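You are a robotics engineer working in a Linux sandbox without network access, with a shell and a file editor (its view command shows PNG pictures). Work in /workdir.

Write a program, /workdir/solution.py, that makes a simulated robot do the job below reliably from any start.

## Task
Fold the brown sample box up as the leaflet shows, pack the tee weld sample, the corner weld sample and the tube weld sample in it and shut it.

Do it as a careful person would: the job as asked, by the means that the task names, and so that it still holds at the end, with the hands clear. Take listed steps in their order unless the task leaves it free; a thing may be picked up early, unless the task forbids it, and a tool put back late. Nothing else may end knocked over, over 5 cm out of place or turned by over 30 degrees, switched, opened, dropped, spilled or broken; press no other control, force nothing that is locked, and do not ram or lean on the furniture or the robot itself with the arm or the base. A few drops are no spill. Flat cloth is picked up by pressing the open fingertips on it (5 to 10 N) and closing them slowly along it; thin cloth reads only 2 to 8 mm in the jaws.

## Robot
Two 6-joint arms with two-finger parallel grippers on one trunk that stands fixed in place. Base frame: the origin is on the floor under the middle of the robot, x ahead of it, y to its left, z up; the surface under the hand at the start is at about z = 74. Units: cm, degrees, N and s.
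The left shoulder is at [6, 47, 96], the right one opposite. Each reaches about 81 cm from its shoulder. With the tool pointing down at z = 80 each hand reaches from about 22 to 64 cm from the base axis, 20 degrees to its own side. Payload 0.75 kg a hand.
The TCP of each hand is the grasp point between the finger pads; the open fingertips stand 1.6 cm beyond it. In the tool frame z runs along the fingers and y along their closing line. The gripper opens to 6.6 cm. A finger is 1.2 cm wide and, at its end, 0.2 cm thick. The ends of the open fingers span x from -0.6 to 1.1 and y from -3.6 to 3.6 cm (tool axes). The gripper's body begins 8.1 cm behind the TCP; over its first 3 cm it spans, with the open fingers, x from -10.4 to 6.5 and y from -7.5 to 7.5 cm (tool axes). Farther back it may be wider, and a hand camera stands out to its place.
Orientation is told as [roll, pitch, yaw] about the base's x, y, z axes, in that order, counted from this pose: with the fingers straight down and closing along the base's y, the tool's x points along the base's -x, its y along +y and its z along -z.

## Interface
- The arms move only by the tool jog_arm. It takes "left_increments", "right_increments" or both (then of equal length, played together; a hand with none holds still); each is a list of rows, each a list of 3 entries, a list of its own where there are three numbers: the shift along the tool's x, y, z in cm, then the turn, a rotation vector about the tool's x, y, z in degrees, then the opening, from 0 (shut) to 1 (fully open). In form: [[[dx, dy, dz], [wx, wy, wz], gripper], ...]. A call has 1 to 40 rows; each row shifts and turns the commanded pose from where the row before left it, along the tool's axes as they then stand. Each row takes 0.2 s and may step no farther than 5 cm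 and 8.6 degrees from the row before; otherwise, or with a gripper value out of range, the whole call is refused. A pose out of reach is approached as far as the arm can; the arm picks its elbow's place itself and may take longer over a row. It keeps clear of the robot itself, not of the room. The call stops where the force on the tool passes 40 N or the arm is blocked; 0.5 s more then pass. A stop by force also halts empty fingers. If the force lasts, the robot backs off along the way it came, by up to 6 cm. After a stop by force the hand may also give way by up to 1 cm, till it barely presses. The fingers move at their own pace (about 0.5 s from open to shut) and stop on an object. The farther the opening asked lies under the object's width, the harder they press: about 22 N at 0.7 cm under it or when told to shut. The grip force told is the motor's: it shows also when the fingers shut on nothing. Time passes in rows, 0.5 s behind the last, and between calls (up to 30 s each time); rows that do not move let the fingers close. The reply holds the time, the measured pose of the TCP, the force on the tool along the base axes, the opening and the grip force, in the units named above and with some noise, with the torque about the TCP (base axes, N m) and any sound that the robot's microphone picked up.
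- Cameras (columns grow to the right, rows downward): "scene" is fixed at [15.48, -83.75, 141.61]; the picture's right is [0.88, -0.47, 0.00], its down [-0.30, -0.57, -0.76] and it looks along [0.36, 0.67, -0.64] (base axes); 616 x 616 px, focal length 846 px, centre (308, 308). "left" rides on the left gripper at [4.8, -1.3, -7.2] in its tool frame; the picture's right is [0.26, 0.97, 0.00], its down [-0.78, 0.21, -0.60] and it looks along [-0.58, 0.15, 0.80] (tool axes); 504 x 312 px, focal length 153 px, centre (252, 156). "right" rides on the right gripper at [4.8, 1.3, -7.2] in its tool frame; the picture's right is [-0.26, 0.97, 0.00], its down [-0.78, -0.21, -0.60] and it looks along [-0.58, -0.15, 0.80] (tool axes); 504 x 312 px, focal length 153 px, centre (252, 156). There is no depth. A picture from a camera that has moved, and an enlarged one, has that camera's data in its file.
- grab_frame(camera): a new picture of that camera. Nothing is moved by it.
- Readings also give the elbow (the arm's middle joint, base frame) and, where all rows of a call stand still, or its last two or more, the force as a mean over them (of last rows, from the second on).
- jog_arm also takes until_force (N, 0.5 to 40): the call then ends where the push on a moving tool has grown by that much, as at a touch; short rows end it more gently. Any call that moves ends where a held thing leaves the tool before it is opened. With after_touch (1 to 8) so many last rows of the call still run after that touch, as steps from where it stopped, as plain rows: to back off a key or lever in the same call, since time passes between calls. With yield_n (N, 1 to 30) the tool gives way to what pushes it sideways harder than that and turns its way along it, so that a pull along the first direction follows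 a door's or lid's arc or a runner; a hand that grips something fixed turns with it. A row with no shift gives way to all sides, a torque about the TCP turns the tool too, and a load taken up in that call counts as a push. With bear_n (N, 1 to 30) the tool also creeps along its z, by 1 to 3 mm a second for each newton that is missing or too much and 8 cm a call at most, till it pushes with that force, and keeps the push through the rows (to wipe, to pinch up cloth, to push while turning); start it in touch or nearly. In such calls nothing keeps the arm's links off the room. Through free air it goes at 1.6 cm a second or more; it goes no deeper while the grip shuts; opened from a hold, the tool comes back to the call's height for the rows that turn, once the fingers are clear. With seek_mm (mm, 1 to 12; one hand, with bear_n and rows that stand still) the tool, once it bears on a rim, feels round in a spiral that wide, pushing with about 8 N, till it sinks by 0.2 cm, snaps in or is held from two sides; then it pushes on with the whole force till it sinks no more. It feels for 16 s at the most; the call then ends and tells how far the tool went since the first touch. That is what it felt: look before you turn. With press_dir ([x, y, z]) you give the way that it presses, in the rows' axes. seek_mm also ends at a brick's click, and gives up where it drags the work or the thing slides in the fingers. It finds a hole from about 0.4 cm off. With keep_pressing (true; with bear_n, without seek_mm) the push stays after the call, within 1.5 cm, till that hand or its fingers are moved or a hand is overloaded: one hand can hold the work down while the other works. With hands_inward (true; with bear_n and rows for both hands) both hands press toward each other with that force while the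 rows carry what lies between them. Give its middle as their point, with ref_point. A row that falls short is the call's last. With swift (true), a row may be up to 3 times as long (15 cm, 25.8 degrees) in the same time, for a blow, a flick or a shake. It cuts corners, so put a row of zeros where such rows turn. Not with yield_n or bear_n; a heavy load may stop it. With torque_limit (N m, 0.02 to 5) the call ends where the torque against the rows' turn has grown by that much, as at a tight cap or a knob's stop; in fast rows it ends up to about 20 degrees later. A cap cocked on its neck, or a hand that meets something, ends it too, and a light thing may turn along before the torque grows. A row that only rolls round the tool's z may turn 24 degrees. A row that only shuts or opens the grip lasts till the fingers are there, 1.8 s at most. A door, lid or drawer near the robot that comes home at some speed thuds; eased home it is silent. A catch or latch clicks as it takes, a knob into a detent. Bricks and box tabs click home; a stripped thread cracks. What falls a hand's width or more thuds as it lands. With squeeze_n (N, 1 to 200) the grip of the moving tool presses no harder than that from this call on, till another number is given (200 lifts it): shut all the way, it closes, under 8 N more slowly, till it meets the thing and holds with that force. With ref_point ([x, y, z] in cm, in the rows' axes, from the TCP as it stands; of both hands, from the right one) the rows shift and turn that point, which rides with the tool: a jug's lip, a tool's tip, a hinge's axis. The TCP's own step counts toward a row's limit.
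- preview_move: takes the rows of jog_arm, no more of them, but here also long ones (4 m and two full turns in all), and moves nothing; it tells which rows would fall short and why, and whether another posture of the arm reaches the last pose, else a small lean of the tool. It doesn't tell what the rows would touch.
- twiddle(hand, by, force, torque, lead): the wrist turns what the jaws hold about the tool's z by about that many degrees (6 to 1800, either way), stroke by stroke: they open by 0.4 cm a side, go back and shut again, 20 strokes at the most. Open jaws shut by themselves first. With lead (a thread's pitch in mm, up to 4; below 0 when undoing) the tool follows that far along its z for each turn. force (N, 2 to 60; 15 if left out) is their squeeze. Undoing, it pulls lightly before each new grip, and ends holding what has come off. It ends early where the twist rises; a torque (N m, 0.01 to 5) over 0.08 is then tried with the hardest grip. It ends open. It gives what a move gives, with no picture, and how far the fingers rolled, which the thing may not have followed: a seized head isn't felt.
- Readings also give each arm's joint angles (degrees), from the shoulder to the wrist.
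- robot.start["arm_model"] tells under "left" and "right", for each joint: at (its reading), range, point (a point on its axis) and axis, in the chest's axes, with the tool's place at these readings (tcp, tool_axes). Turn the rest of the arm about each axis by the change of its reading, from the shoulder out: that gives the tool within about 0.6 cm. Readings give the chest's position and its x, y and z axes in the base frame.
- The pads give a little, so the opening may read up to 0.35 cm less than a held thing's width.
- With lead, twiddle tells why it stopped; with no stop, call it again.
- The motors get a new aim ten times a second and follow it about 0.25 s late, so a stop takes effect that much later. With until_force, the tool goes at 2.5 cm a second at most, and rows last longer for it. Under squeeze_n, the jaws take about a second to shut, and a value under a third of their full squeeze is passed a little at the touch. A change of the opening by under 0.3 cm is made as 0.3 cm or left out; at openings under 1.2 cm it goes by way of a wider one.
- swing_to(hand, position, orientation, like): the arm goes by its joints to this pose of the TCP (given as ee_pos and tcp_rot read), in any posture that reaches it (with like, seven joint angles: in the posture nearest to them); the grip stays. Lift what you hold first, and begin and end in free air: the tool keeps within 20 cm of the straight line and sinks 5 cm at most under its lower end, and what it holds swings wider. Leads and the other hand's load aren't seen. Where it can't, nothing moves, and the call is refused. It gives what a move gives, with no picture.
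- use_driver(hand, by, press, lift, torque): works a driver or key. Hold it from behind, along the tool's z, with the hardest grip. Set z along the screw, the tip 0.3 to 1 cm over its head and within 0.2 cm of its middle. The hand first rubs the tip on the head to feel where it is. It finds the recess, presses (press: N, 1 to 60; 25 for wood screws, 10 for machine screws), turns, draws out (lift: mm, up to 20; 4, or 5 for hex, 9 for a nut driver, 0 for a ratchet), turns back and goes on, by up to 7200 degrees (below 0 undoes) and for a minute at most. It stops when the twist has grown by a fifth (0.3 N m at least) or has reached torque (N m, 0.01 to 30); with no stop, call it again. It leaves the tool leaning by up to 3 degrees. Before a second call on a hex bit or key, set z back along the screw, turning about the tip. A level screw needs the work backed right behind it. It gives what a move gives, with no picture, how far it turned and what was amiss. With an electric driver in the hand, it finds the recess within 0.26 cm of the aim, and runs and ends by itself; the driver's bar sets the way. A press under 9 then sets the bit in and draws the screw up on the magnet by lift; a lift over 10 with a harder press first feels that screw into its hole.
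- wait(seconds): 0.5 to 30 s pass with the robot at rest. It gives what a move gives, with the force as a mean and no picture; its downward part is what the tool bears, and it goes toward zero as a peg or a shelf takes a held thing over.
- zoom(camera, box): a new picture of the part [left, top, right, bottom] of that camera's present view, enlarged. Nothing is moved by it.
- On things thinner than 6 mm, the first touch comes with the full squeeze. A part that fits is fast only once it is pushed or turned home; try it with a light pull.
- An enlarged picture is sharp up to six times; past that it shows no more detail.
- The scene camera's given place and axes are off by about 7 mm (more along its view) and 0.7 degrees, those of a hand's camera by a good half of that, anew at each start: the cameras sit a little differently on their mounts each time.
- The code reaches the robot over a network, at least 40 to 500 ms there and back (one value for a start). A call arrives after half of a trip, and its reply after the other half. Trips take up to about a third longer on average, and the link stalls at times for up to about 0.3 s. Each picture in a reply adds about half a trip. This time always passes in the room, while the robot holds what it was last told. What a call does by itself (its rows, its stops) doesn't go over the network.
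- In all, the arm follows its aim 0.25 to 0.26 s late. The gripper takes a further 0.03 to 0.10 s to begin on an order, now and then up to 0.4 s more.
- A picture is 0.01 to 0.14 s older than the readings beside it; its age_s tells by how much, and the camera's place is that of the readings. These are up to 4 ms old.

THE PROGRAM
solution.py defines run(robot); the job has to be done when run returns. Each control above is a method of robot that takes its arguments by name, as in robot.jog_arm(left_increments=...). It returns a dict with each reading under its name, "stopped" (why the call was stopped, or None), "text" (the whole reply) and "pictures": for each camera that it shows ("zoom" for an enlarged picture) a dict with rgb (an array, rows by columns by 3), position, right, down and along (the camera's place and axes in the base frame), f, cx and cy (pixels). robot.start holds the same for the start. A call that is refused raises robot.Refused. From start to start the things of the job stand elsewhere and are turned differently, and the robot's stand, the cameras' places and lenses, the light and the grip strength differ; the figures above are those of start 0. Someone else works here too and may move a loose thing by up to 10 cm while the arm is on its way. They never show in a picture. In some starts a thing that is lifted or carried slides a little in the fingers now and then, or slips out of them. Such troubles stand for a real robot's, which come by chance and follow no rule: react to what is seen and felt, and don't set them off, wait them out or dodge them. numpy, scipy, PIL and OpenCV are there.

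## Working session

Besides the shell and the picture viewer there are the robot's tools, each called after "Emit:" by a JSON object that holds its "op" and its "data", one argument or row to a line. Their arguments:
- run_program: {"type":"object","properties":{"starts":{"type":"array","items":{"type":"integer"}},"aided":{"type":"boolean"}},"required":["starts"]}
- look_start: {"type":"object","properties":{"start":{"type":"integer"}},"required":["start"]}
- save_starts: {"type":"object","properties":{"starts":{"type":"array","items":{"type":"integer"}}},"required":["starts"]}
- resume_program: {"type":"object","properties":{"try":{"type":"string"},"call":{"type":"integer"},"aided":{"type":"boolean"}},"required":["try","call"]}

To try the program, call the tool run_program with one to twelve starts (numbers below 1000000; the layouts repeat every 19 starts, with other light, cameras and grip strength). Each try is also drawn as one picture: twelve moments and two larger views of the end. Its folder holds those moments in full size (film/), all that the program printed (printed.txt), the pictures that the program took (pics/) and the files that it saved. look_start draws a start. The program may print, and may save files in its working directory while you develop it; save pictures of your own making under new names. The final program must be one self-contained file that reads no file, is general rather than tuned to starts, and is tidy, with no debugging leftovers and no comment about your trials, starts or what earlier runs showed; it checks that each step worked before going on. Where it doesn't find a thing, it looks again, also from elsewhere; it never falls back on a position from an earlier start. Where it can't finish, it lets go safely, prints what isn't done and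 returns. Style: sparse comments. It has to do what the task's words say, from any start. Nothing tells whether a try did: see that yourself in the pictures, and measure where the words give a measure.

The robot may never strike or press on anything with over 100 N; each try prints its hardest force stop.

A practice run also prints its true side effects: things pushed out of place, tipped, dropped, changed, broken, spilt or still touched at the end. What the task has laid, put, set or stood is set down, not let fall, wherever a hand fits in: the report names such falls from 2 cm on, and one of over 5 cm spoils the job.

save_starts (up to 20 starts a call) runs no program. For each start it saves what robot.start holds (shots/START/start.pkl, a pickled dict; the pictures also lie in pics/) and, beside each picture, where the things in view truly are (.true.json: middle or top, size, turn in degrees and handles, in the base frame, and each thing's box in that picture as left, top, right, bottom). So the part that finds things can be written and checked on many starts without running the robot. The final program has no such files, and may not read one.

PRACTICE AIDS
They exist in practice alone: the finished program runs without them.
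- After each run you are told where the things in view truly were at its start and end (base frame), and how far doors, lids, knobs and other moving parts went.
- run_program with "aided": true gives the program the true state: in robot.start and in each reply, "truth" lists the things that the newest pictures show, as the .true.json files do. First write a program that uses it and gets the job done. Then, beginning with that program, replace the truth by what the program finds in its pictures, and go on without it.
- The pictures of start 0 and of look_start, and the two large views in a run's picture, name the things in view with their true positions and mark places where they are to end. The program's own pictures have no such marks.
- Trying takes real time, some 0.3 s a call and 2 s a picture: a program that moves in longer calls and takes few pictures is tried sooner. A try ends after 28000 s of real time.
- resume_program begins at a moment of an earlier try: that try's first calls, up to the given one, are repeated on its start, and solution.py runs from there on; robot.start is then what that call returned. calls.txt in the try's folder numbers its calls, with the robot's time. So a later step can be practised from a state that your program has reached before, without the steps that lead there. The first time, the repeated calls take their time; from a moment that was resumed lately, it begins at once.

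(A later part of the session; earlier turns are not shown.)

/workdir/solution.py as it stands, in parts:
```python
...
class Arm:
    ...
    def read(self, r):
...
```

Emit:
{"op": "run_program", "data": {
  "starts": [5000,5001,5002,5003,5004,5005,5006,5007,5008,5009,5010,5011],
  "aided": true
}}

```text
start 5000: the program ran to its end; ended at 884 s after 495 calls; force stops 0; side effects: none; picture: runs/122_start5000/film.png
truly, at the start (base frame, cm): brown sample box middle [37.2, 5.8, 74.1], turned -56.0 degrees; tee weld sample middle [22.3, 22.8, 75.0], turned -1.0 degrees; brown sample box inside top [37.3, 5.9, 74.3], turned -56.0 degrees; corner weld sample middle [27.9, 33.6, 75.0], turned 73.0 degrees; tube weld sample middle [55.1, -1.7, 75.0], turned -70.0 degrees; brown sample box left lid wing middle [43.9, 22.6, 74.1], turned to 0.0 degrees (shut 90.0, open 0.0); brown sample box inner wall middle [27.1, -1.0, 74.1], turned to 0.0 degrees (shut 90.0, open 0.0); brown sample box wall top middle [29.0, 0.3, 74.1], turned to -0.0 degrees (shut 90.0, open 0.0); brown sample box front wall middle [30.9, 1.6, 74.1], turned to -0.0 degrees (shut 90.0, open 0.0); brown sample box left back ear middle [37.2, 19.3, 74.1], turned to 0.0 degrees (shut 90.0, open 0.0); brown sample box right front ear middle [37.0, -7.7, 74.1], turned to -0.0 degrees (shut 90.0, open 0.0); brown sample box left front ear middle [24.5, 10.7, 74.1], turned to -0.0 degrees (shut 90.0, open 0.0); sample box leaflet middle [68.7, 26.6, 87.3], turned -48.0 degrees; brown sample box right side middle [43.4, -3.3, 74.1], turned to 0.0 degrees (shut 90.0, open 0.0); brown sample box lid flap middle [54.9, 17.9, 74.1], turned to 0.0 degrees (shut 90.0, open 0.0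); brown sample box left side middle [30.9, 15.0, 74.1], turned to 0.0 degrees (shut 90.0, open 0.0)
truly, at the end (base frame, cm): brown sample box inside top [33.6, -3.0, 74.3], turned -32.0 degrees; brown sample box wall top middle [30.7, -7.7, 78.1], turned to 79.4 degrees (shut 90.0, open 0.0); brown sample box front wall middle [30.5, -8.0, 76.1], turned to 89.3 degrees (shut 90.0, open 0.0); brown sample box inner wall middle [30.9, -7.4, 76.3], turned to 99.4 degrees (shut 90.0, open 0.0); brown sample box right side middle [41.2, -8.1, 76.1], turned to 90.1 degrees (shut 90.0, open 0.0); brown sample box lid middle [33.9, -2.6, 77.7], turned to 96.6 degrees (shut 90.0, open 0.0); brown sample box left side middle [25.8, 1.7, 76.1], turned to 90.0 degrees (shut 90.0, open 0.0); brown sample box back wall middle [36.6, 1.7, 76.1], turned to 87.1 degrees (shut 90.0, open 0.0); sample box leaflet middle [68.7, 26.6, 87.3], turned -48.0 degrees
truly, parts that move: brown sample box left lid wing turns from 90 (shut) to 0 (open) degrees: 0 at the start, 0 to 172 on the way, 97.7 at the end; brown sample box inner wall turns from 90 (shut) to 0 (open) degrees: 0 at the start, 0 to 110.7 on the way, 99.4 at the end; brown sample box wall top turns from 90 (shut) to 0 (open) degrees: -0 at the start, -0 to 98.1 on the way, 79.4 at the end; brown sample box front wall turns from 90 (shut) to 0 (open) degrees: -0 at the start, -0.2 to 91.6 on the way, 89.3 at the end; brown sample box left back ear turns from 90 (shut) to 0 (open) degrees: 0 at the start, -65.1 to 172 on the way, 99.7 at the end; brown sample box right front ear turns from 90 (shut) to 0 (open) degrees: -0 at the start, -70.6 to 165.9 on the way, 89.5 at the end; brown sample box left front ear turns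 from 90 (shut) to 0 (open) degrees: -0 at the start, -65.1 to 163.5 on the way, 89.5 at the end; brown sample box right side turns from 90 (shut) to 0 (open) degrees: 0 at the start, -0.1 to 158.3 on the way, 90.1 at the end
Trouble in trying to fold a side up: a hand was stopped: stopped in row 4 (right hand): the arm was blocked (hand on something outside); the commanded pose is now the measured one.

start 5001: the program ran to its end; ended at 806 s after 511 calls; force stops 0; side effects: none; picture: runs/122_start5001/film.png
truly, at the start (base frame, cm): brown sample box middle [45.5, 8.6, 74.1], turned 157.0 degrees; tee weld sample middle [31.3, 31.0, 75.0], turned 63.0 degrees; brown sample box inside top [45.4, 8.4, 74.3], turned 157.0 degrees; corner weld sample middle [28.4, 18.1, 75.0], turned 101.0 degrees; tube weld sample middle [48.2, -16.7, 75.0], turned -86.0 degrees; brown sample box lid flap middle [37.1, -11.1, 74.1], turned to 0.0 degrees (shut 90.0, open 0.0); brown sample box lid middle [39.7, -4.9, 74.1], turned to -0.0 degrees (shut 90.0, open 0.0); brown sample box right lid wing middle [30.3, -1.2, 74.1], turned to 0.0 degrees (shut 90.0, open 0.0); brown sample box back wall middle [42.5, 1.6, 74.1], turned to -0.0 degrees (shut 90.0, open 0.0); brown sample box right back ear middle [32.3, 6.0, 74.1], turned to 0.0 degrees (shut 90.0, open 0.0); brown sample box left lid wing middle [48.9, -9.1, 74.1], turned to 0.0 degrees (shut 90.0, open 0.0); brown sample box left back ear middle [52.7, -2.7, 74.1], turned to 0.0 degrees (shut 90.0, open 0.0); brown sample box right side middle [35.3, 13.0, 74.1], turned to 0.0 degrees (shut 90.0, open 0.0); brown sample box right front ear middle [38.3, 20.1, 74.1], turned to -0.0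 degrees (shut 90.0, open 0.0); brown sample box left side middle [55.7, 4.2, 74.1], turned to 0.0 degrees (shut 90.0, open 0.0); sample box leaflet middle [58.8, 41.5, 87.3], turned -24.0 degrees
truly, at the end (base frame, cm): brown sample box inside top [34.7, -0.9, 74.3], turned -32.0 degrees; brown sample box wall top middle [31.8, -5.6, 78.1], turned to 80.5 degrees (shut 90.0, open 0.0); brown sample box front wall middle [31.6, -5.9, 76.1], turned to 89.3 degrees (shut 90.0, open 0.0); brown sample box inner wall middle [32.0, -5.3, 76.2], turned to 98.3 degrees (shut 90.0, open 0.0); brown sample box lid flap middle [32.2, -4.9, 75.9], turned to 82.8 degrees (shut 90.0, open 0.0); brown sample box left side middle [26.9, 3.8, 76.1], turned to 91.5 degrees (shut 90.0, open 0.0); sample box leaflet middle [58.8, 41.5, 87.3], turned -24.0 degrees; brown sample box back wall middle [37.7, 3.8, 76.1], turned to 87.1 degrees (shut 90.0, open 0.0); brown sample box right side middle [42.4, -5.9, 76.1], turned to 90.3 degrees (shut 90.0, open 0.0); brown sample box right lid wing middle [42.2, -5.1, 76.3], turned to 96.6 degrees (shut 90.0, open 0.0); brown sample box lid middle [35.0, -0.5, 77.7], turned to 96.6 degrees (shut 90.0, open 0.0)
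truly, parts that move: brown sample box lid flap turns from 90 (shut) to 0 (open) degrees: 0 at the start, 0 to 110 on the way, 82.8 at the end; brown sample box lid turns from 90 (shut) to 0 (open) degrees: -0 at the start, -2 to 96.6 on the way, 96.6 at the end; brown sample box right lid wing turns from 90 (shut) to 0 (open) degrees: 0 at the start, 0 to 170.6 on the way, 96.6 at the end; brown sample box back wall turns from 90 (shut) to 0 (open) degrees: -0 at the start, -0.5 to 90.7 on the way, 87.1 at the end; brown sample box right back ear turns from 90 (shut) to 0 (open) degrees: 0 at the start, -71.1 to 172 on the way, 92.4 at the end; brown sample box left lid wing turns from 90 (shut) to 0 (open) degrees: 0 at the start, 0 to 172 on the way, 97.9 at the end; brown sample box left back ear turns from 90 (shut) to 0 (open) degrees: 0 at the start, -70.7 to 172 on the way, 92.2 at the end; brown sample box right side turns from 90 (shut) to 0 (open) degrees: 0 at the start, -0.2 to 158.4 on the way, 90.3 at the end

start 5002: the program ran to its end; ended at 1001 s after 516 calls; force stops 0; side effects: none; picture: runs/122_start5002/film.png
truly, at the start (base frame, cm): brown sample box middle [47.7, 6.0, 74.1], turned -35.0 degrees; tee weld sample middle [26.9, 12.7, 75.0], turned -14.0 degrees; brown sample box inside top [47.8, 6.1, 74.3], turned -35.0 degrees; corner weld sample middle [32.5, 22.8, 75.0], turned 52.0 degrees; tube weld sample middle [54.0, -20.4, 75.0], turned -80.0 degrees; brown sample box left lid wing middle [48.0, 24.1, 74.1], turned to 0.0 degrees (shut 90.0, open 0.0); brown sample box left back ear middle [42.9, 18.5, 74.1], turned to 0.0 degrees (shut 90.0, open 0.0); brown sample box left side middle [38.6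, 12.4, 74.1], turned to 0.0 degrees (shut 90.0, open 0.0); brown sample box lid middle [56.1, 18.1, 74.1], turned to -0.0 degrees (shut 90.0, open 0.0); brown sample box back wall middle [52.1, 12.3, 74.1], turned to -0.0 degrees (shut 90.0, open 0.0); brown sample box lid flap middle [59.9, 23.6, 74.1], turned to 0.0 degrees (shut 90.0, open 0.0); brown sample box left front ear middle [34.2, 6.0, 74.1], turned to -0.0 degrees (shut 90.0, open 0.0); sample box leaflet middle [70.8, 33.1, 87.3], turned -47.0 degrees; brown sample box inner wall middle [40.8, -4.0, 74.1], turned to 0.0 degrees (shut 90.0, open 0.0); brown sample box wall top middle [42.1, -2.1, 74.1], turned to -0.0 degrees (shut 90.0, open 0.0); brown sample box front wall middle [43.4, -0.3, 74.1], turned to -0.0 degrees (shut 90.0, open 0.0)
truly, at the end (base frame, cm): brown sample box inside top [35.2, -2.8, 74.3], turned -38.0 degrees; brown sample box wall top middle [31.8, -7.1, 78.1], turned to 80.4 degrees (shut 90.0, open 0.0); brown sample box front wall middle [31.6, -7.4, 76.1], turned to 89.3 degrees (shut 90.0, open 0.0); brown sample box inner wall middle [32.1, -6.8, 76.3], turned to 98.4 degrees (shut 90.0, open 0.0); brown sample box right side middle [42.3, -8.5, 76.1], turned to 91.8 degrees (shut 90.0, open 0.0); brown sample box lid middle [35.6, -2.4, 77.7], turned to 96.2 degrees (shut 90.0, open 0.0); brown sample box left side middle [28.0, 2.7, 76.1], turned to 91.5 degrees (shut 90.0, open 0.0); brown sample box back wall middle [38.7, 1.6, 76.1], turned to 87.2 degrees (shut 90.0, open 0.0); sample box leaflet middle [70.8, 33.1, 87.3], turned -47.0 degrees
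truly, parts that move: brown sample box left lid wing turns from 90 (shut) to 0 (open) degrees: 0 at the start, 0 to 172 on the way, 98.3 at the end; brown sample box left back ear turns from 90 (shut) to 0 (open) degrees: 0 at the start, -74.8 to 172 on the way, 100.1 at the end; brown sample box left side turns from 90 (shut) to 0 (open) degrees: 0 at the start, 0 to 159.6 on the way, 91.5 at the end; brown sample box lid turns from 90 (shut) to 0 (open) degrees: -0 at the start, -1.6 to 96.2 on the way, 96.2 at the end; brown sample box back wall turns from 90 (shut) to 0 (open) degrees: -0 at the start, -2.1 to 91.2 on the way, 87.2 at the end; brown sample box lid flap turns from 90 (shut) to 0 (open) degrees: 0 at the start, 0 to 118.1 on the way, 83.2 at the end; brown sample box left front ear turns from 90 (shut) to 0 (open) degrees: -0 at the start, -74.9 to 158 on the way, 89.5 at the end; brown sample box inner wall turns from 90 (shut) to 0 (open) degrees: 0 at the start, 0 to 110.1 on the way, 98.4 at the end
Trouble in trying to pack the corner sample: a hand was stopped: stopped in row 1 (left hand): the held thing left the tool; the commanded pose is now the measured one.
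Trouble in trying to pack the corner sample: a hand was stopped: stopped in row 3 (left hand): the held thing left the tool; the commanded pose is now the measured one.

start 5003: the program ran to its end; ended at 795 s after 487 calls; force stops 0; side effects: none; picture: runs/122_start5003/film.png
truly, at the start (base frame, cm): brown sample box middle [38.4, 4.3, 74.1], turned -46.0 degrees; tee weld sample middle [28.0, 19.1, 75.0], turned 24.0 degrees; brown sample box inside top [38.5, 4.4, 74.3], turned -46.0 degrees; corner weld sample middle [24.0, 27.9, 75.0], turned 164.0 degrees; tube weld sample middle [53.9, -16.9, 75.0], turned 83.0 degrees; brown sample box wall top middle [31.3, -2.6, 74.1], turned to -0.0 degrees (shut 90.0, open 0.0); brown sample box front wall middle [32.9, -1.0, 74.1], turned to -0.0 degrees (shut 90.0, open 0.0); brown sample box inner wall middle [29.7, -4.2, 74.1], turned to 0.0 degrees (shut 90.0, open 0.0); brown sample box left lid wing middle [42.2, 21.9, 74.1], turned to 0.0 degrees (shut 90.0, open 0.0); brown sample box right front ear middle [40.5, -9.1, 74.1], turned to -0.0 degrees (shut 90.0, open 0.0); brown sample box left back ear middle [36.2, 17.5, 74.1], turned to 0.0 degrees (shut 90.0, open 0.0); brown sample box right side middle [46.1, -3.8, 74.1], turned to 0.0 degrees (shut 90.0, open 0.0); brown sample box left front ear middle [25.1, 6.9, 74.1], turned to -0.0 degrees (shut 90.0, open 0.0); brown sample box lid middle [49.0, 14.5, 74.1], turned to -0.0 degrees (shut 90.0, open 0.0); brown sample box left side middle [30.7, 12.3, 74.1], turned to 0.0 degrees (shut 90.0, open 0.0); brown sample box lid flap middle [53.8, 19.1, 74.1], turned to 0.0 degrees (shut 90.0, open 0.0)
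truly, at the end (base frame, cm): brown sample box inside top [35.6, -2.1, 74.3], turned -30.0 degrees; brown sample box wall top middle [32.8, -6.8, 78.1], turned to 79.9 degrees (shut 90.0, open 0.0); brown sample box front wall middle [32.6, -7.1, 76.1], turned to 89.3 degrees (shut 90.0, open 0.0); brown sample box inner wall middle [33.0, -6.5, 76.3], turned to 98.9 degrees (shut 90.0, open 0.0); brown sample box lid flap middle [33.2, -6.1, 76.0], turned to 83.3 degrees (shut 90.0, open 0.0); brown sample box right side middle [43.3, -6.8, 76.1], turned to 91.9 degrees (shut 90.0, open 0.0); brown sample box left side middle [27.6, 2.4, 76.1], turned to 91.2 degrees (shut 90.0, open 0.0); brown sample box lid middle [35.8, -1.6, 77.8], turned to 96.1 degrees (shut 90.0, open 0.0); brown sample box back wall middle [38.4, 2.8, 76.1], turned to 87.1 degrees (shut 90.0, open 0.0)
truly, parts that move: brown sample box wall top turns from 90 (shut) to 0 (open) degrees: -0 at the start, -0 to 99.4 on the way, 79.9 at the end; brown sample box front wall turns from 90 (shut) to 0 (open) degrees: -0 at the start, -0 to 91.6 on the way, 89.3 at the end; brown sample box inner wall turns from 90 (shut) to 0 (open) degrees: 0 at the start, 0 to 109.9 on the way, 98.9 at the end; brown sample box left lid wing turns from 90 (shut) to 0 (open) degrees: 0 at the start, 0 to 168.5 on the way, 95.9 at the end; brown sample box right front ear turns from 90 (shut) to 0 (open) degrees: -0 at the start, -68.3 to 164.2 on the way, 89.5 at the end; brown sample box left back ear turns from 90 (shut) to 0 (open) degrees: 0 at the start, -68.2 to 172 on the way, 93 at the end; brown sample box right side turns from 90 (shut) to 0 (open) degrees: 0 at the start, -0.1 to 157.2 on the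 way, 91.9 at the end; brown sample box left front ear turns from 90 (shut) to 0 (open) degrees: -0 at the start, -68.3 to 169.8 on the way, 89.5 at the end

start 5004: the program ran to its end; ended at 867 s after 510 calls; force stops 0; side effects: none; picture: runs/122_start5004/film.png
truly, at the start (base frame, cm): brown sample box middle [38.4, -0.5, 74.1], turned -80.0 degrees; tee weld sample middle [34.2, 21.3, 75.0], turned 0.0 degrees; brown sample box inside top [38.6, -0.5, 74.3], turned -80.0 degrees; corner weld sample middle [62.2, 21.0, 75.0], turned -143.0 degrees; tube weld sample middle [40.5, -18.0, 75.0], turned -156.0 degrees; brown sample box right front ear middle [32.8, -12.8, 74.1], turned to -0.0 degrees (shut 90.0, open 0.0); brown sample box right side middle [40.5, -11.4, 74.1], turned to 0.0 degrees (shut 90.0, open 0.0); brown sample box front wall middle [30.9, -1.9, 74.1], turned to -0.0 degrees (shut 90.0, open 0.0); brown sample box wall top middle [28.7, -2.3, 74.1], turned to -0.0 degrees (shut 90.0, open 0.0); brown sample box inner wall middle [26.5, -2.7, 74.1], turned to -0.0 degrees (shut 90.0, open 0.0); brown sample box right back ear middle [47.9, -10.0, 74.1], turned to 0.0 degrees (shut 90.0, open 0.0); brown sample box back wall middle [45.9, 0.9, 74.1], turned to -0.0 degrees (shut 90.0, open 0.0); brown sample box left side middle [36.4, 10.4, 74.1], turned to 0.0 degrees (shut 90.0, open 0.0); brown sample box left back ear middle [43.8, 11.8, 74.1], turned to 0.0 degrees (shut 90.0, open 0.0); brown sample box left front ear middle [28.8, 9.0, 74.1], turned to -0.0 degrees (shut 90.0, open 0.0); brown sample box right lid wing middle [55.0, -7.7, 74.1], turned to 0.0 degrees (shut 90.0, open 0.0)
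truly, at the end (base frame, cm): brown sample box inside top [33.8, -2.2, 74.3], turned -29.0 degrees; brown sample box wall top middle [31.1, -7.0, 78.1], turned to 79.9 degrees (shut 90.0, open 0.0); brown sample box front wall middle [30.9, -7.3, 76.1], turned to 89.3 degrees (shut 90.0, open 0.0); brown sample box inner wall middle [31.3, -6.7, 76.3], turned to 98.8 degrees (shut 90.0, open 0.0); brown sample box right side middle [41.7, -6.8, 76.1], turned to 89.8 degrees (shut 90.0, open 0.0); brown sample box lid middle [34.1, -1.7, 77.7], turned to 96.2 degrees (shut 90.0, open 0.0); brown sample box left side middle [25.8, 2.1, 76.1], turned to 91.7 degrees (shut 90.0, open 0.0); brown sample box back wall middle [36.5, 2.7, 76.1], turned to 87.0 degrees (shut 90.0, open 0.0)
truly, parts that move: brown sample box right front ear turns from 90 (shut) to 0 (open) degrees: -0 at the start, -57 to 165.3 on the way, 89.5 at the end; brown sample box right side turns from 90 (shut) to 0 (open) degrees: 0 at the start, -0.1 to 154.8 on the way, 89.8 at the end; brown sample box front wall turns from 90 (shut) to 0 (open) degrees: -0 at the start, -0.2 to 91.4 on the way, 89.3 at the end; brown sample box wall top turns from 90 (shut) to 0 (open) degrees: -0 at the start, -0 to 98.5 on the way, 79.9 at the end; brown sample box inner wall turns from 90 (shut) to 0 (open) degrees: -0 at the start, -0 to 110.5 on the way, 98.8 at the end; brown sample box right back ear turns from 90 (shut) to 0 (open) degrees: 0 at the start, -57 to 172 on the way, 94.1 at the end; brown sample box back wall turns from 90 (shut) to 0 (open) degrees: -0 at the start, -0.6 to 90.8 on the way, 87 at the end; brown sample box left side turns from 90 (shut) to 0 (open) degrees: 0 at the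 start, 0 to 159.3 on the way, 91.7 at the end

start 5005: the program ran to its end; ended at 731 s after 455 calls; force stops 0; side effects: none; picture: runs/122_start5005/film.png
truly, at the start (base frame, cm): brown sample box middle [36.2, -3.8, 74.1], turned -35.0 degrees; tee weld sample middle [39.6, 24.8, 75.0], turned -35.0 degrees; brown sample box inside top [36.3, -3.6, 74.3], turned -35.0 degrees; corner weld sample middle [23.7, 20.0, 75.0], turned 99.0 degrees; tube weld sample middle [62.7, -18.0, 75.0], turned 59.0 degrees; brown sample box left lid wing middle [36.6, 14.3, 74.1], turned to 0.0 degrees (shut 90.0, open 0.0); brown sample box front wall middle [31.7, -10.0, 74.1], turned to -0.0 degrees (shut 90.0, open 0.0); brown sample box wall top middle [30.4, -11.8, 74.1], turned to -0.0 degrees (shut 90.0, open 0.0); brown sample box inner wall middle [29.1, -13.7, 74.1], turned to -0.0 degrees (shut 90.0, open 0.0); brown sample box left back ear middle [31.5, 8.8, 74.1], turned to 0.0 degrees (shut 90.0, open 0.0); brown sample box lid flap middle [48.6, 13.7, 74.1], turned to 0.0 degrees (shut 90.0, open 0.0); brown sample box right front ear middle [40.7, -16.5, 74.1], turned to -0.0 degrees (shut 90.0, open 0.0); brown sample box lid middle [44.7, 8.2, 74.1], turned to -0.0 degrees (shut 90.0, open 0.0); brown sample box right side middle [45.2, -10.2, 74.1], turned to 0.0 degrees (shut 90.0, open 0.0); brown sample box back wall middle [40.6, 2.5, 74.1], turned to -0.0 degrees (shut 90.0, open 0.0); brown sample box left front ear middle [22.6, -3.7, 74.1], turned to -0.0 degrees (shut 90.0, open 0.0)
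truly, at the end (base frame, cm): brown sample box inside top [34.6, -3.2, 74.3], turned -41.0 degrees; brown sample box wall top middle [31.1, -7.4, 78.1], turned to 79.8 degrees (shut 90.0, open 0.0); brown sample box front wall middle [30.8, -7.6, 76.1], turned to 89.3 degrees (shut 90.0, open 0.0); brown sample box inner wall middle [31.3, -7.1, 76.3], turned to 99.0 degrees (shut 90.0, open 0.0); brown sample box lid flap middle [31.6, -6.7, 75.9], turned to 83.2 degrees (shut 90.0, open 0.0); brown sample box right side middle [41.5, -9.2, 76.1], turned to 89.8 degrees (shut 90.0, open 0.0); brown sample box lid middle [35.0, -2.8, 77.8], turned to 96.2 degrees (shut 90.0, open 0.0); brown sample box left side middle [27.6, 2.6, 76.1], turned to 90.4 degrees (shut 90.0, open 0.0); brown sample box back wall middle [38.3, 1.1, 76.1], turned to 87.1 degrees (shut 90.0, open 0.0); sample box leaflet middle [68.1, 24.0, 87.3], turned -33.0 degrees
truly, parts that move: brown sample box left lid wing turns from 90 (shut) to 0 (open) degrees: 0 at the start, 0 to 170.7 on the way, 97.3 at the end; brown sample box front wall turns from 90 (shut) to 0 (open) degrees: -0 at the start, -0.3 to 91.2 on the way, 89.3 at the end; brown sample box wall top turns from 90 (shut) to 0 (open) degrees: -0 at the start, -0 to 98.5 on the way, 79.8 at the end; brown sample box inner wall turns from 90 (shut) to 0 (open) degrees: -0 at the start, -0 to 109.4 on the way, 99 at the end; brown sample box left back ear turns from 90 (shut) to 0 (open) degrees: 0 at the start, -71.7 to 172 on the way, 92.5 at the end; brown sample box lid flap turns from 90 (shut) to 0 (open) degrees: 0 at the start, 0 to 118.8 on the way, 83.2 at the end; brown sample box right front ear turns from 90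 (shut) to 0 (open) degrees: -0 at the start, -27.9 to 166.7 on the way, 89.5 at the end; brown sample box lid turns from 90 (shut) to 0 (open) degrees: -0 at the start, -4.3 to 96.2 on the way, 96.2 at the end

start 5006: the program ran to its end; ended at 1069 s after 662 calls; force stops 2, the hardest at 40 N; side effects: none; picture: runs/122_start5006/film.png
truly, at the start (base frame, cm): brown sample box middle [44.8, -20.1, 74.1], turned 95.0 degrees; tee weld sample middle [27.0, -5.0, 75.0], turned 18.0 degrees; brown sample box inside top [44.6, -20.1, 74.3], turned 95.0 degrees; corner weld sample middle [36.0, 11.4, 75.0], turned -135.0 degrees; tube weld sample middle [27.6, -45.2, 75.0], turned -143.0 degrees; brown sample box left back ear middle [38.2, -31.8, 74.1], turned to 0.0 degrees (shut 90.0, open 0.0); brown sample box left side middle [45.7, -31.2, 74.1], turned to 0.0 degrees (shut 90.0, open 0.0); brown sample box left lid wing middle [30.7, -31.4, 74.1], turned to 0.0 degrees (shut 90.0, open 0.0); brown sample box left front ear middle [53.4, -30.5, 74.1], turned to -0.0 degrees (shut 90.0, open 0.0); brown sample box right back ear middle [36.3, -9.7, 74.1], turned to 0.0 degrees (shut 90.0, open 0.0); brown sample box right side middle [43.9, -9.0, 74.1], turned to 0.0 degrees (shut 90.0, open 0.0); brown sample box back wall middle [37.2, -20.8, 74.1], turned to -0.0 degrees (shut 90.0, open 0.0); brown sample box right lid wing middle [29.0, -11.3, 74.1], turned to 0.0 degrees (shut 90.0, open 0.0); brown sample box lid middle [30.1, -21.4, 74.1], turned to -0.0 degrees (shut 90.0, open 0.0); brown sample box front wall middle [52.4, -19.5, 74.1], turned to -0.0 degrees (shut 90.0, open 0.0); brown sample box right front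 ear middle [51.6, -8.4, 74.1], turned to -0.0 degrees (shut 90.0, open 0.0)
truly, at the end (base frame, cm): brown sample box inside top [36.1, -3.1, 74.3], turned -39.0 degrees; brown sample box wall top middle [32.7, -7.4, 78.1], turned to 80.8 degrees (shut 90.0, open 0.0); brown sample box front wall middle [32.5, -7.7, 76.1], turned to 89.3 degrees (shut 90.0, open 0.0); brown sample box inner wall middle [32.9, -7.1, 76.2], turned to 98.0 degrees (shut 90.0, open 0.0); brown sample box right side middle [43.1, -9.0, 76.1], turned to 91.8 degrees (shut 90.0, open 0.0); brown sample box lid middle [36.5, -2.7, 77.8], turned to 95.5 degrees (shut 90.0, open 0.0); brown sample box left side middle [29.0, 2.4, 76.1], turned to 91.7 degrees (shut 90.0, open 0.0); brown sample box back wall middle [39.6, 1.2, 76.1], turned to 87.5 degrees (shut 90.0, open 0.0)
truly, parts that move: brown sample box left back ear turns from 90 (shut) to 0 (open) degrees: 0 at the start, -66.7 to 172 on the way, 101.3 at the end; brown sample box left side turns from 90 (shut) to 0 (open) degrees: 0 at the start, 0 to 157.1 on the way, 91.7 at the end; brown sample box left lid wing turns from 90 (shut) to 0 (open) degrees: 0 at the start, 0 to 169.2 on the way, 96.4 at the end; brown sample box left front ear turns from 90 (shut) to 0 (open) degrees: -0 at the start, -66.7 to 164.4 on the way, 89.5 at the end; brown sample box right back ear turns from 90 (shut) to 0 (open) degrees: 0 at the start, -69.1 to 172 on the way, 94.4 at the end; brown sample box right side turns from 90 (shut) to 0 (open) degrees: 0 at the start, 0 to 157.1 on the way, 91.8 at the end; brown sample box back wall turns from 90 (shut) to 0 (open) degrees: -0 at the start, -1.2 to 91.2 on the way, 87.5 at the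 end; brown sample box right lid wing turns from 90 (shut) to 0 (open) degrees: 0 at the start, 0 to 172 on the way, 97.7 at the end
Trouble in trying to fold a side up: a hand cannot reach that far.
Trouble in trying to fold a side up: a hand was stopped: stopped in row 3 (left hand): the force on the tool passed its limit at 40 N (the readings are from after the stop); the commanded pose is now the measured one.
Trouble in trying to fold an ear in: the hands cannot get at the box.
Trouble in trying to fold an ear in: the hands cannot get at the box.
Trouble in trying to lock the front wall: a hand was stopped: stopped in row 11 (left hand): the force on the tool passed its limit at 40 N (the readings are from after the stop); the commanded pose is now the measured one.

start 5007: the program ran to its end; ended at 976 s after 589 calls; force stops 0; side effects: none; picture: runs/122_start5007/film.png
truly, at the start (base frame, cm): brown sample box middle [40.6, 12.9, 74.1], turned -64.0 degrees; tee weld sample middle [35.9, 34.5, 75.0], turned 124.0 degrees; brown sample box inside top [40.7, 13.0, 74.3], turned -64.0 degrees; corner weld sample middle [24.6, 31.6, 75.0], turned -96.0 degrees; tube weld sample middle [52.8, -5.5, 75.0], turned -95.0 degrees; brown sample box inner wall middle [29.6, 7.6, 74.1], turned to 0.0 degrees (shut 90.0, open 0.0); brown sample box left back ear middle [42.5, 26.2, 74.1], turned to 0.0 degrees (shut 90.0, open 0.0); brown sample box right front ear middle [38.4, -0.5, 74.1], turned to -0.0 degrees (shut 90.0, open 0.0); brown sample box wall top middle [31.6, 8.6, 74.1], turned to -0.0 degrees (shut 90.0, open 0.0); brown sample box front wall middle [33.7, 9.6, 74.1], turned to -0.0 degrees (shut 90.0, open 0.0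); brown sample box left side middle [35.7, 22.9, 74.1], turned to 0.0 degrees (shut 90.0, open 0.0); sample box leaflet middle [62.1, 42.7, 87.3], turned -39.0 degrees; brown sample box left lid wing middle [49.7, 28.5, 74.1], turned to 0.0 degrees (shut 90.0, open 0.0); brown sample box right side middle [45.4, 2.9, 74.1], turned to 0.0 degrees (shut 90.0, open 0.0); brown sample box left front ear middle [28.8, 19.5, 74.1], turned to -0.0 degrees (shut 90.0, open 0.0); brown sample box back wall middle [47.4, 16.2, 74.1], turned to -0.0 degrees (shut 90.0, open 0.0)
truly, at the end (base frame, cm): brown sample box inside top [36.7, 2.0, 74.3], turned -48.0 degrees; brown sample box left side middle [30.5, 8.6, 76.1], turned to 91.4 degrees (shut 90.0, open 0.0); brown sample box back wall middle [40.8, 5.7, 76.1], turned to 87.7 degrees (shut 90.0, open 0.0); brown sample box wall top middle [32.6, -1.7, 78.1], turned to 80.0 degrees (shut 90.0, open 0.0); brown sample box lid middle [37.1, 2.3, 77.7], turned to 95.9 degrees (shut 90.0, open 0.0); brown sample box front wall middle [32.4, -2.0, 76.1], turned to 89.3 degrees (shut 90.0, open 0.0); brown sample box inner wall middle [32.9, -1.5, 76.3], turned to 98.7 degrees (shut 90.0, open 0.0); brown sample box right side middle [42.7, -5.0, 76.1], turned to 89.7 degrees (shut 90.0, open 0.0); brown sample box lid flap middle [33.2, -1.2, 75.9], turned to 83.6 degrees (shut 90.0, open 0.0); brown sample box right lid wing middle [42.7, -4.2, 76.3], turned to 95.7 degrees (shut 90.0, open 0.0); sample box leaflet middle [62.1, 42.7, 87.3], turned -39.0 degrees
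truly, parts that move: brown sample box inner wall turns from 90 (shut) to 0 (open) degrees: 0 at the start, 0 to 109.4 on the way, 98.7 at the end; brown sample box left back ear turns from 90 (shut) to 0 (open) degrees: 0 at the start, -54.4 to 172 on the way, 97 at the end; brown sample box right front ear turns from 90 (shut) to 0 (open) degrees: -0 at the start, -73.5 to 168.4 on the way, 89.5 at the end; brown sample box wall top turns from 90 (shut) to 0 (open) degrees: -0 at the start, -0 to 99.1 on the way, 80 at the end; brown sample box front wall turns from 90 (shut) to 0 (open) degrees: -0 at the start, -0 to 91.4 on the way, 89.3 at the end; brown sample box left side turns from 90 (shut) to 0 (open) degrees: 0 at the start, -0.7 to 152.7 on the way, 91.4 at the end; brown sample box left lid wing turns from 90 (shut) to 0 (open) degrees: 0 at the start, 0 to 169.6 on the way, 95.5 at the end; brown sample box right side turns from 90 (shut) to 0 (open) degrees: 0 at the start, -0.4 to 159.2 on the way, 89.7 at the end

start 5008: the program ran to its end; ended at 981 s after 455 calls; force stops 0; side effects: none; picture: runs/122_start5008/film.png
truly, at the start (base frame, cm): brown sample box middle [37.8, 10.4, 74.1], turned -56.0 degrees; tee weld sample middle [35.7, 30.4, 75.0], turned 58.0 degrees; brown sample box inside top [38.0, 10.4, 74.3], turned -56.0 degrees; corner weld sample middle [25.5, 32.5, 75.0], turned -79.0 degrees; tube weld sample middle [52.6, -7.5, 75.0], turned 123.0 degrees; brown sample box inner wall middle [27.7, 3.6, 74.1], turned to 0.0 degrees (shut 90.0, open 0.0); brown sample box wall top middle [29.6, 4.8, 74.1], turned to -0.0 degrees (shut 90.0, open 0.0); brown sample box front wall middle [31.5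, 6.1, 74.1], turned to -0.0 degrees (shut 90.0, open 0.0); brown sample box right front ear middle [37.6, -3.2, 74.1], turned to -0.0 degrees (shut 90.0, open 0.0); brown sample box right side middle [44.0, 1.1, 74.1], turned to 0.0 degrees (shut 90.0, open 0.0); brown sample box left front ear middle [25.2, 15.3, 74.1], turned to -0.0 degrees (shut 90.0, open 0.0); brown sample box left side middle [31.7, 19.6, 74.1], turned to 0.0 degrees (shut 90.0, open 0.0); brown sample box back wall middle [44.2, 14.6, 74.1], turned to -0.0 degrees (shut 90.0, open 0.0); brown sample box right back ear middle [50.3, 5.3, 74.1], turned to 0.0 degrees (shut 90.0, open 0.0); brown sample box left lid wing middle [44.7, 27.1, 74.1], turned to 0.0 degrees (shut 90.0, open 0.0); brown sample box left back ear middle [38.0, 23.8, 74.1], turned to 0.0 degrees (shut 90.0, open 0.0)
truly, at the end (base frame, cm): brown sample box inside top [33.0, -1.1, 74.3], turned -37.0 degrees; brown sample box wall top middle [29.7, -5.5, 78.1], turned to 81.1 degrees (shut 90.0, open 0.0); brown sample box front wall middle [29.5, -5.7, 76.1], turned to 89.3 degrees (shut 90.0, open 0.0); brown sample box inner wall middle [29.9, -5.2, 76.2], turned to 97.8 degrees (shut 90.0, open 0.0); brown sample box lid flap middle [30.2, -4.8, 76.1], turned to 84.2 degrees (shut 90.0, open 0.0); brown sample box left side middle [25.7, 4.3, 76.1], turned to 91.7 degrees (shut 90.0, open 0.0); brown sample box right side middle [40.2, -6.7, 76.1], turned to 90.6 degrees (shut 90.0, open 0.0); brown sample box right lid wing middle [40.0, -5.9, 76.5], turned to 98.0 degrees (shut 90.0, open 0.0); brown sample box back wall middle [36.4, 3.4, 76.1], turned to 87.0 degrees (shut 90.0, open 0.0); brown sample box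 lid middle [33.3, -0.7, 77.9], turned to 95.2 degrees (shut 90.0, open 0.0); sample box leaflet middle [69.9, 34.8, 87.3], turned -38.0 degrees
truly, parts that move: brown sample box inner wall turns from 90 (shut) to 0 (open) degrees: 0 at the start, 0 to 101.1 on the way, 97.8 at the end; brown sample box wall top turns from 90 (shut) to 0 (open) degrees: -0 at the start, -0 to 98.6 on the way, 81.1 at the end; brown sample box front wall turns from 90 (shut) to 0 (open) degrees: -0 at the start, -0 to 91.5 on the way, 89.3 at the end; brown sample box right front ear turns from 90 (shut) to 0 (open) degrees: -0 at the start, -72.2 to 163.8 on the way, 89.5 at the end; brown sample box right side turns from 90 (shut) to 0 (open) degrees: 0 at the start, 0 to 158.7 on the way, 90.6 at the end; brown sample box left front ear turns from 90 (shut) to 0 (open) degrees: -0 at the start, -68.6 to 163.2 on the way, 89.5 at the end; brown sample box left side turns from 90 (shut) to 0 (open) degrees: 0 at the start, 0 to 157.2 on the way, 91.7 at the end; brown sample box back wall turns from 90 (shut) to 0 (open) degrees: -0 at the start, -0.4 to 90.9 on the way, 87 at the end
Trouble in trying to put the tube sample aside: the tube sample is not in the jaws.

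start 5009: the program ran to its end; ended at 958 s after 581 calls; force stops 1, the hardest at 40 N; side effects: none; picture: runs/122_start5009/film.png
truly, at the start (base frame, cm): brown sample box middle [46.5, -2.7, 74.1], turned 75.0 degrees; tee weld sample middle [27.7, 23.3, 75.0], turned -3.0 degrees; brown sample box inside top [46.3, -2.7, 74.3], turned 75.0 degrees; corner weld sample middle [43.9, 33.5, 75.0], turned -1.0 degrees; tube weld sample middle [29.0, -13.8, 75.0], turned 9.0 degrees; brown sample box left back ear middle [36.3, -11.5, 74.1], turned to 0.0 degrees (shut 90.0, open 0.0); brown sample box left lid wing middle [29.4, -8.6, 74.1], turned to 0.0 degrees (shut 90.0, open 0.0); brown sample box back wall middle [39.1, -0.7, 74.1], turned to -0.0 degrees (shut 90.0, open 0.0); brown sample box lid middle [32.2, 1.1, 74.1], turned to -0.0 degrees (shut 90.0, open 0.0); brown sample box left side middle [43.6, -13.4, 74.1], turned to 0.0 degrees (shut 90.0, open 0.0); brown sample box lid flap middle [25.8, 2.8, 74.1], turned to 0.0 degrees (shut 90.0, open 0.0); brown sample box left front ear middle [51.1, -15.4, 74.1], turned to -0.0 degrees (shut 90.0, open 0.0); brown sample box right lid wing middle [34.6, 10.9, 74.1], turned to 0.0 degrees (shut 90.0, open 0.0); brown sample box front wall middle [53.8, -4.6, 74.1], turned to -0.0 degrees (shut 90.0, open 0.0); brown sample box right back ear middle [42.0, 10.0, 74.1], turned to 0.0 degrees (shut 90.0, open 0.0); brown sample box wall top middle [56.1, -5.2, 74.1], turned to -0.0 degrees (shut 90.0, open 0.0)
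truly, at the end (base frame, cm): brown sample box inside top [35.8, -3.2, 74.3], turned -38.0 degrees; brown sample box wall top middle [32.4, -7.6, 78.1], turned to 81.0 degrees (shut 90.0, open 0.0); brown sample box front wall middle [32.2, -7.9, 76.1], turned to 89.3 degrees (shut 90.0, open 0.0); brown sample box inner wall middle [32.6, -7.3, 76.2], turned to 97.8 degrees (shut 90.0, open 0.0); brown sample box right side middle [42.9, -8.9, 76.1], turned to 91.3 degrees (shut 90.0, open 0.0); brown sample box lid middle [36.1, -2.8, 77.8], turned to 95.6 degrees (shut 90.0, open 0.0); brown sample box left lid wing middle [29.2, 2.2, 76.4], turned to 96.8 degrees (shut 90.0, open 0.0); brown sample box left side middle [28.4, 2.2, 76.1], turned to 90.1 degrees (shut 90.0, open 0.0); brown sample box back wall middle [39.2, 1.2, 76.1], turned to 87.2 degrees (shut 90.0, open 0.0)
truly, parts that move: brown sample box left back ear turns from 90 (shut) to 0 (open) degrees: 0 at the start, -51.2 to 172 on the way, 100.5 at the end; brown sample box left lid wing turns from 90 (shut) to 0 (open) degrees: 0 at the start, 0 to 170.5 on the way, 96.8 at the end; brown sample box back wall turns from 90 (shut) to 0 (open) degrees: -0 at the start, -0.8 to 91.1 on the way, 87.2 at the end; brown sample box lid turns from 90 (shut) to 0 (open) degrees: -0 at the start, -3.4 to 95.6 on the way, 95.6 at the end; brown sample box left side turns from 90 (shut) to 0 (open) degrees: 0 at the start, -0.1 to 152 on the way, 90.1 at the end; brown sample box lid flap turns from 90 (shut) to 0 (open) degrees: 0 at the start, 0 to 116.9 on the way, 83.8 at the end; brown sample box left front ear turns from 90 (shut) to 0 (open) degrees: -0 at the start, -51.2 to 160.4 on the way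, 89.5 at the end; brown sample box right lid wing turns from 90 (shut) to 0 (open) degrees: 0 at the start, 0 to 172 on the way, 97.6 at the end
Trouble in trying to fold a side up: a hand was stopped: stopped in row 3 (right hand): the force on the tool passed its limit at 40 N (the readings are from after the stop); the commanded pose is now the measured one.
Trouble in trying to pack the corner sample: a hand was stopped: stopped in row 7 (left hand): the held thing left the tool; the commanded pose is now the measured one.
Trouble in trying to pack the tube sample: a hand was stopped: stopped in row 1 (right hand): the held thing left the tool; the commanded pose is now the measured one.

start 5010: the program ran to its end; ended at 867 s after 544 calls; force stops 0; side effects: none; picture: runs/122_start5010/film.png
truly, at the start (base frame, cm): brown sample box middle [37.6, -10.2, 74.1], turned -102.0 degrees; tee weld sample middle [37.4, 15.7, 75.0], turned -55.0 degrees; brown sample box inside top [37.8, -10.3, 74.3], turned -102.0 degrees; corner weld sample middle [51.5, 9.7, 75.0], turned 161.0 degrees; tube weld sample middle [38.7, -29.1, 75.0], turned -5.0 degrees; brown sample box right side middle [35.2, -21.1, 74.1], turned to 0.0 degrees (shut 90.0, open 0.0); brown sample box right back ear middle [42.6, -22.7, 74.1], turned to 0.0 degrees (shut 90.0, open 0.0); brown sample box right front ear middle [27.7, -19.4, 74.1], turned to -0.0 degrees (shut 90.0, open 0.0); brown sample box back wall middle [45.1, -11.9, 74.1], turned to -0.0 degrees (shut 90.0, open 0.0); brown sample box front wall middle [30.2, -8.6, 74.1], turned to -0.0 degrees (shut 90.0, open 0.0); brown sample box right lid wing middle [50.1, -23.3, 74.1], turned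 to 0.0 degrees (shut 90.0, open 0.0); brown sample box wall top middle [27.9, -8.1, 74.1], turned to -0.0 degrees (shut 90.0, open 0.0); brown sample box left front ear middle [32.4, 2.2, 74.1], turned to -0.0 degrees (shut 90.0, open 0.0); brown sample box inner wall middle [25.7, -7.7, 74.1], turned to -0.0 degrees (shut 90.0, open 0.0); brown sample box lid middle [52.0, -13.4, 74.1], turned to -0.0 degrees (shut 90.0, open 0.0); brown sample box left side middle [40.0, 0.6, 74.1], turned to 0.0 degrees (shut 90.0, open 0.0)
truly, at the end (base frame, cm): brown sample box inside top [32.8, 1.8, 74.3], turned -36.0 degrees; brown sample box left side middle [25.3, 7.0, 76.1], turned to 91.0 degrees (shut 90.0, open 0.0); brown sample box back wall middle [36.0, 6.4, 76.1], turned to 87.1 degrees (shut 90.0, open 0.0); brown sample box wall top middle [29.5, -2.6, 78.1], turned to 80.9 degrees (shut 90.0, open 0.0); brown sample box lid middle [33.1, 2.3, 77.7], turned to 96.5 degrees (shut 90.0, open 0.0); brown sample box front wall middle [29.3, -2.9, 76.1], turned to 89.3 degrees (shut 90.0, open 0.0); brown sample box inner wall middle [29.8, -2.3, 76.2], turned to 97.9 degrees (shut 90.0, open 0.0); brown sample box right side middle [40.1, -3.6, 76.1], turned to 89.9 degrees (shut 90.0, open 0.0)
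truly, parts that move: brown sample box right side turns from 90 (shut) to 0 (open) degrees: 0 at the start, 0 to 146.9 on the way, 89.9 at the end; brown sample box right back ear turns from 90 (shut) to 0 (open) degrees: 0 at the start, -29.8 to 172 on the way, 89.8 at the end; brown sample box right front ear turns from 90 (shut) to 0 (open) degrees: -0 at the start, -29.9 to 167.1 on the way, 89.5 at the end; brown sample box back wall turns from 90 (shut) to 0 (open) degrees: -0 at the start, -0.7 to 90.8 on the way, 87.1 at the end; brown sample box front wall turns from 90 (shut) to 0 (open) degrees: -0 at the start, -0.2 to 91.5 on the way, 89.3 at the end; brown sample box right lid wing turns from 90 (shut) to 0 (open) degrees: 0 at the start, 0 to 170.3 on the way, 95.9 at the end; brown sample box wall top turns from 90 (shut) to 0 (open) degrees: -0 at the start, -0 to 98.3 on the way, 80.9 at the end; brown sample box left front ear turns from 90 (shut) to 0 (open) degrees: -0 at the start, -69.6 to 163.3 on the way, 89.5 at the end

start 5011: the program ran to its end; ended at 961 s after 571 calls; force stops 0; side effects: none; picture: runs/122_start5011/film.png
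truly, at the start (base frame, cm): brown sample box middle [39.4, -1.7, 74.1], turned 58.0 degrees; tee weld sample middle [52.8, 22.2, 75.0], turned 81.0 degrees; brown sample box inside top [39.3, -1.6, 74.3], turned 58.0 degrees; corner weld sample middle [34.3, 20.8, 75.0], turned 90.0 degrees; tube weld sample middle [44.7, -22.8, 75.0], turned 49.0 degrees; brown sample box left side middle [33.6, -11.2, 74.1], turned to 0.0 degrees (shut 90.0, open 0.0); brown sample box left back ear middle [27.2, -7.2, 74.1], turned to 0.0 degrees (shut 90.0, open 0.0); brown sample box left front ear middle [40.2, -15.2, 74.1], turned to 0.0 degrees (shut 90.0, open 0.0); brown sample box back wall middle [32.9, 2.3, 74.1], turned to -0.0 degrees (shut 90.0, open 0.0); brown sample box front wall middle [45.9, -5.7, 74.1], turned to -0.0 degrees (shut 90.0, open 0.0); brown sample box left lid wing middle [21.4, -2.5, 74.1], turned to 0.0 degrees (shut 90.0, open 0.0); brown sample box wall top middle [47.9, -6.9, 74.1], turned to -0.0 degrees (shut 90.0, open 0.0); brown sample box inner wall middle [49.8, -8.1, 74.1], turned to -0.0 degrees (shut 90.0, open 0.0); brown sample box right lid wing middle [32.0, 14.7, 74.1], turned to 0.0 degrees (shut 90.0, open 0.0); brown sample box lid middle [26.9, 6.0, 74.1], turned to -0.0 degrees (shut 90.0, open 0.0); brown sample box right back ear middle [38.8, 11.7, 74.1], turned to 0.0 degrees (shut 90.0, open 0.0)
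truly, at the end (base frame, cm): brown sample box inside top [36.1, -2.3, 74.3], turned -39.0 degrees; brown sample box wall top middle [32.6, -6.6, 78.1], turned to 82.2 degrees (shut 90.0, open 0.0); brown sample box front wall middle [32.4, -6.9, 76.1], turned to 89.3 degrees (shut 90.0, open 0.0); brown sample box inner wall middle [32.9, -6.3, 76.2], turned to 96.7 degrees (shut 90.0, open 0.0); brown sample box left lid wing middle [29.7, 3.3, 76.4], turned to 97.5 degrees (shut 90.0, open 0.0); brown sample box left side middle [28.9, 3.3, 76.1], turned to 91.2 degrees (shut 90.0, open 0.0); brown sample box right side middle [43.1, -8.1, 76.1], turned to 90.2 degrees (shut 90.0, open 0.0); brown sample box lid middle [36.4, -1.9, 77.8], turned to 95.8 degrees (shut 90.0, open 0.0); brown sample box back wall middle [39.6, 2.1, 76.1], turned to 87.1 degrees (shut 90.0, open 0.0)
truly, parts that move: brown sample box left side turns from 90 (shut) to 0 (open) degrees: 0 at the start, 0 to 158.4 on the way, 91.2 at the end; brown sample box left back ear turns from 90 (shut) to 0 (open) degrees: 0 at the start, -70.7 to 172 on the way, 101.2 at the end; brown sample box left front ear turns from 90 (shut) to 0 (open) degrees: 0 at the start, -70.7 to 163.8 on the way, 89.5 at the end; brown sample box back wall turns from 90 (shut) to 0 (open) degrees: -0 at the start, -1.2 to 91.1 on the way, 87.1 at the end; brown sample box front wall turns from 90 (shut) to 0 (open) degrees: -0 at the start, -0.2 to 91.5 on the way, 89.3 at the end; brown sample box left lid wing turns from 90 (shut) to 0 (open) degrees: 0 at the start, 0 to 172 on the way, 97.5 at the end; brown sample box wall top turns from 90 (shut) to 0 (open) degrees: -0 at the start, -0 to 98.7 on the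 way, 82.2 at the end; brown sample box inner wall turns from 90 (shut) to 0 (open) degrees: -0 at the start, -0 to 104 on the way, 96.7 at the end
Trouble in trying to fold the wings and the flap: the hands cannot get at the box.
```

```bash
cd /workdir && cp dev/final_v3.py solution.py && md5sum solution.py && wc solution.py && python3 -c "import ast;ast.parse(open('solution.py').read())" && grep -n "open(\|truth\|pickle\|imwrite" solution.py | head
```

```text
049f3ebae7ac7d5ec31e855e00fce602  solution.py
  2062  14394 112728 solution.py
```

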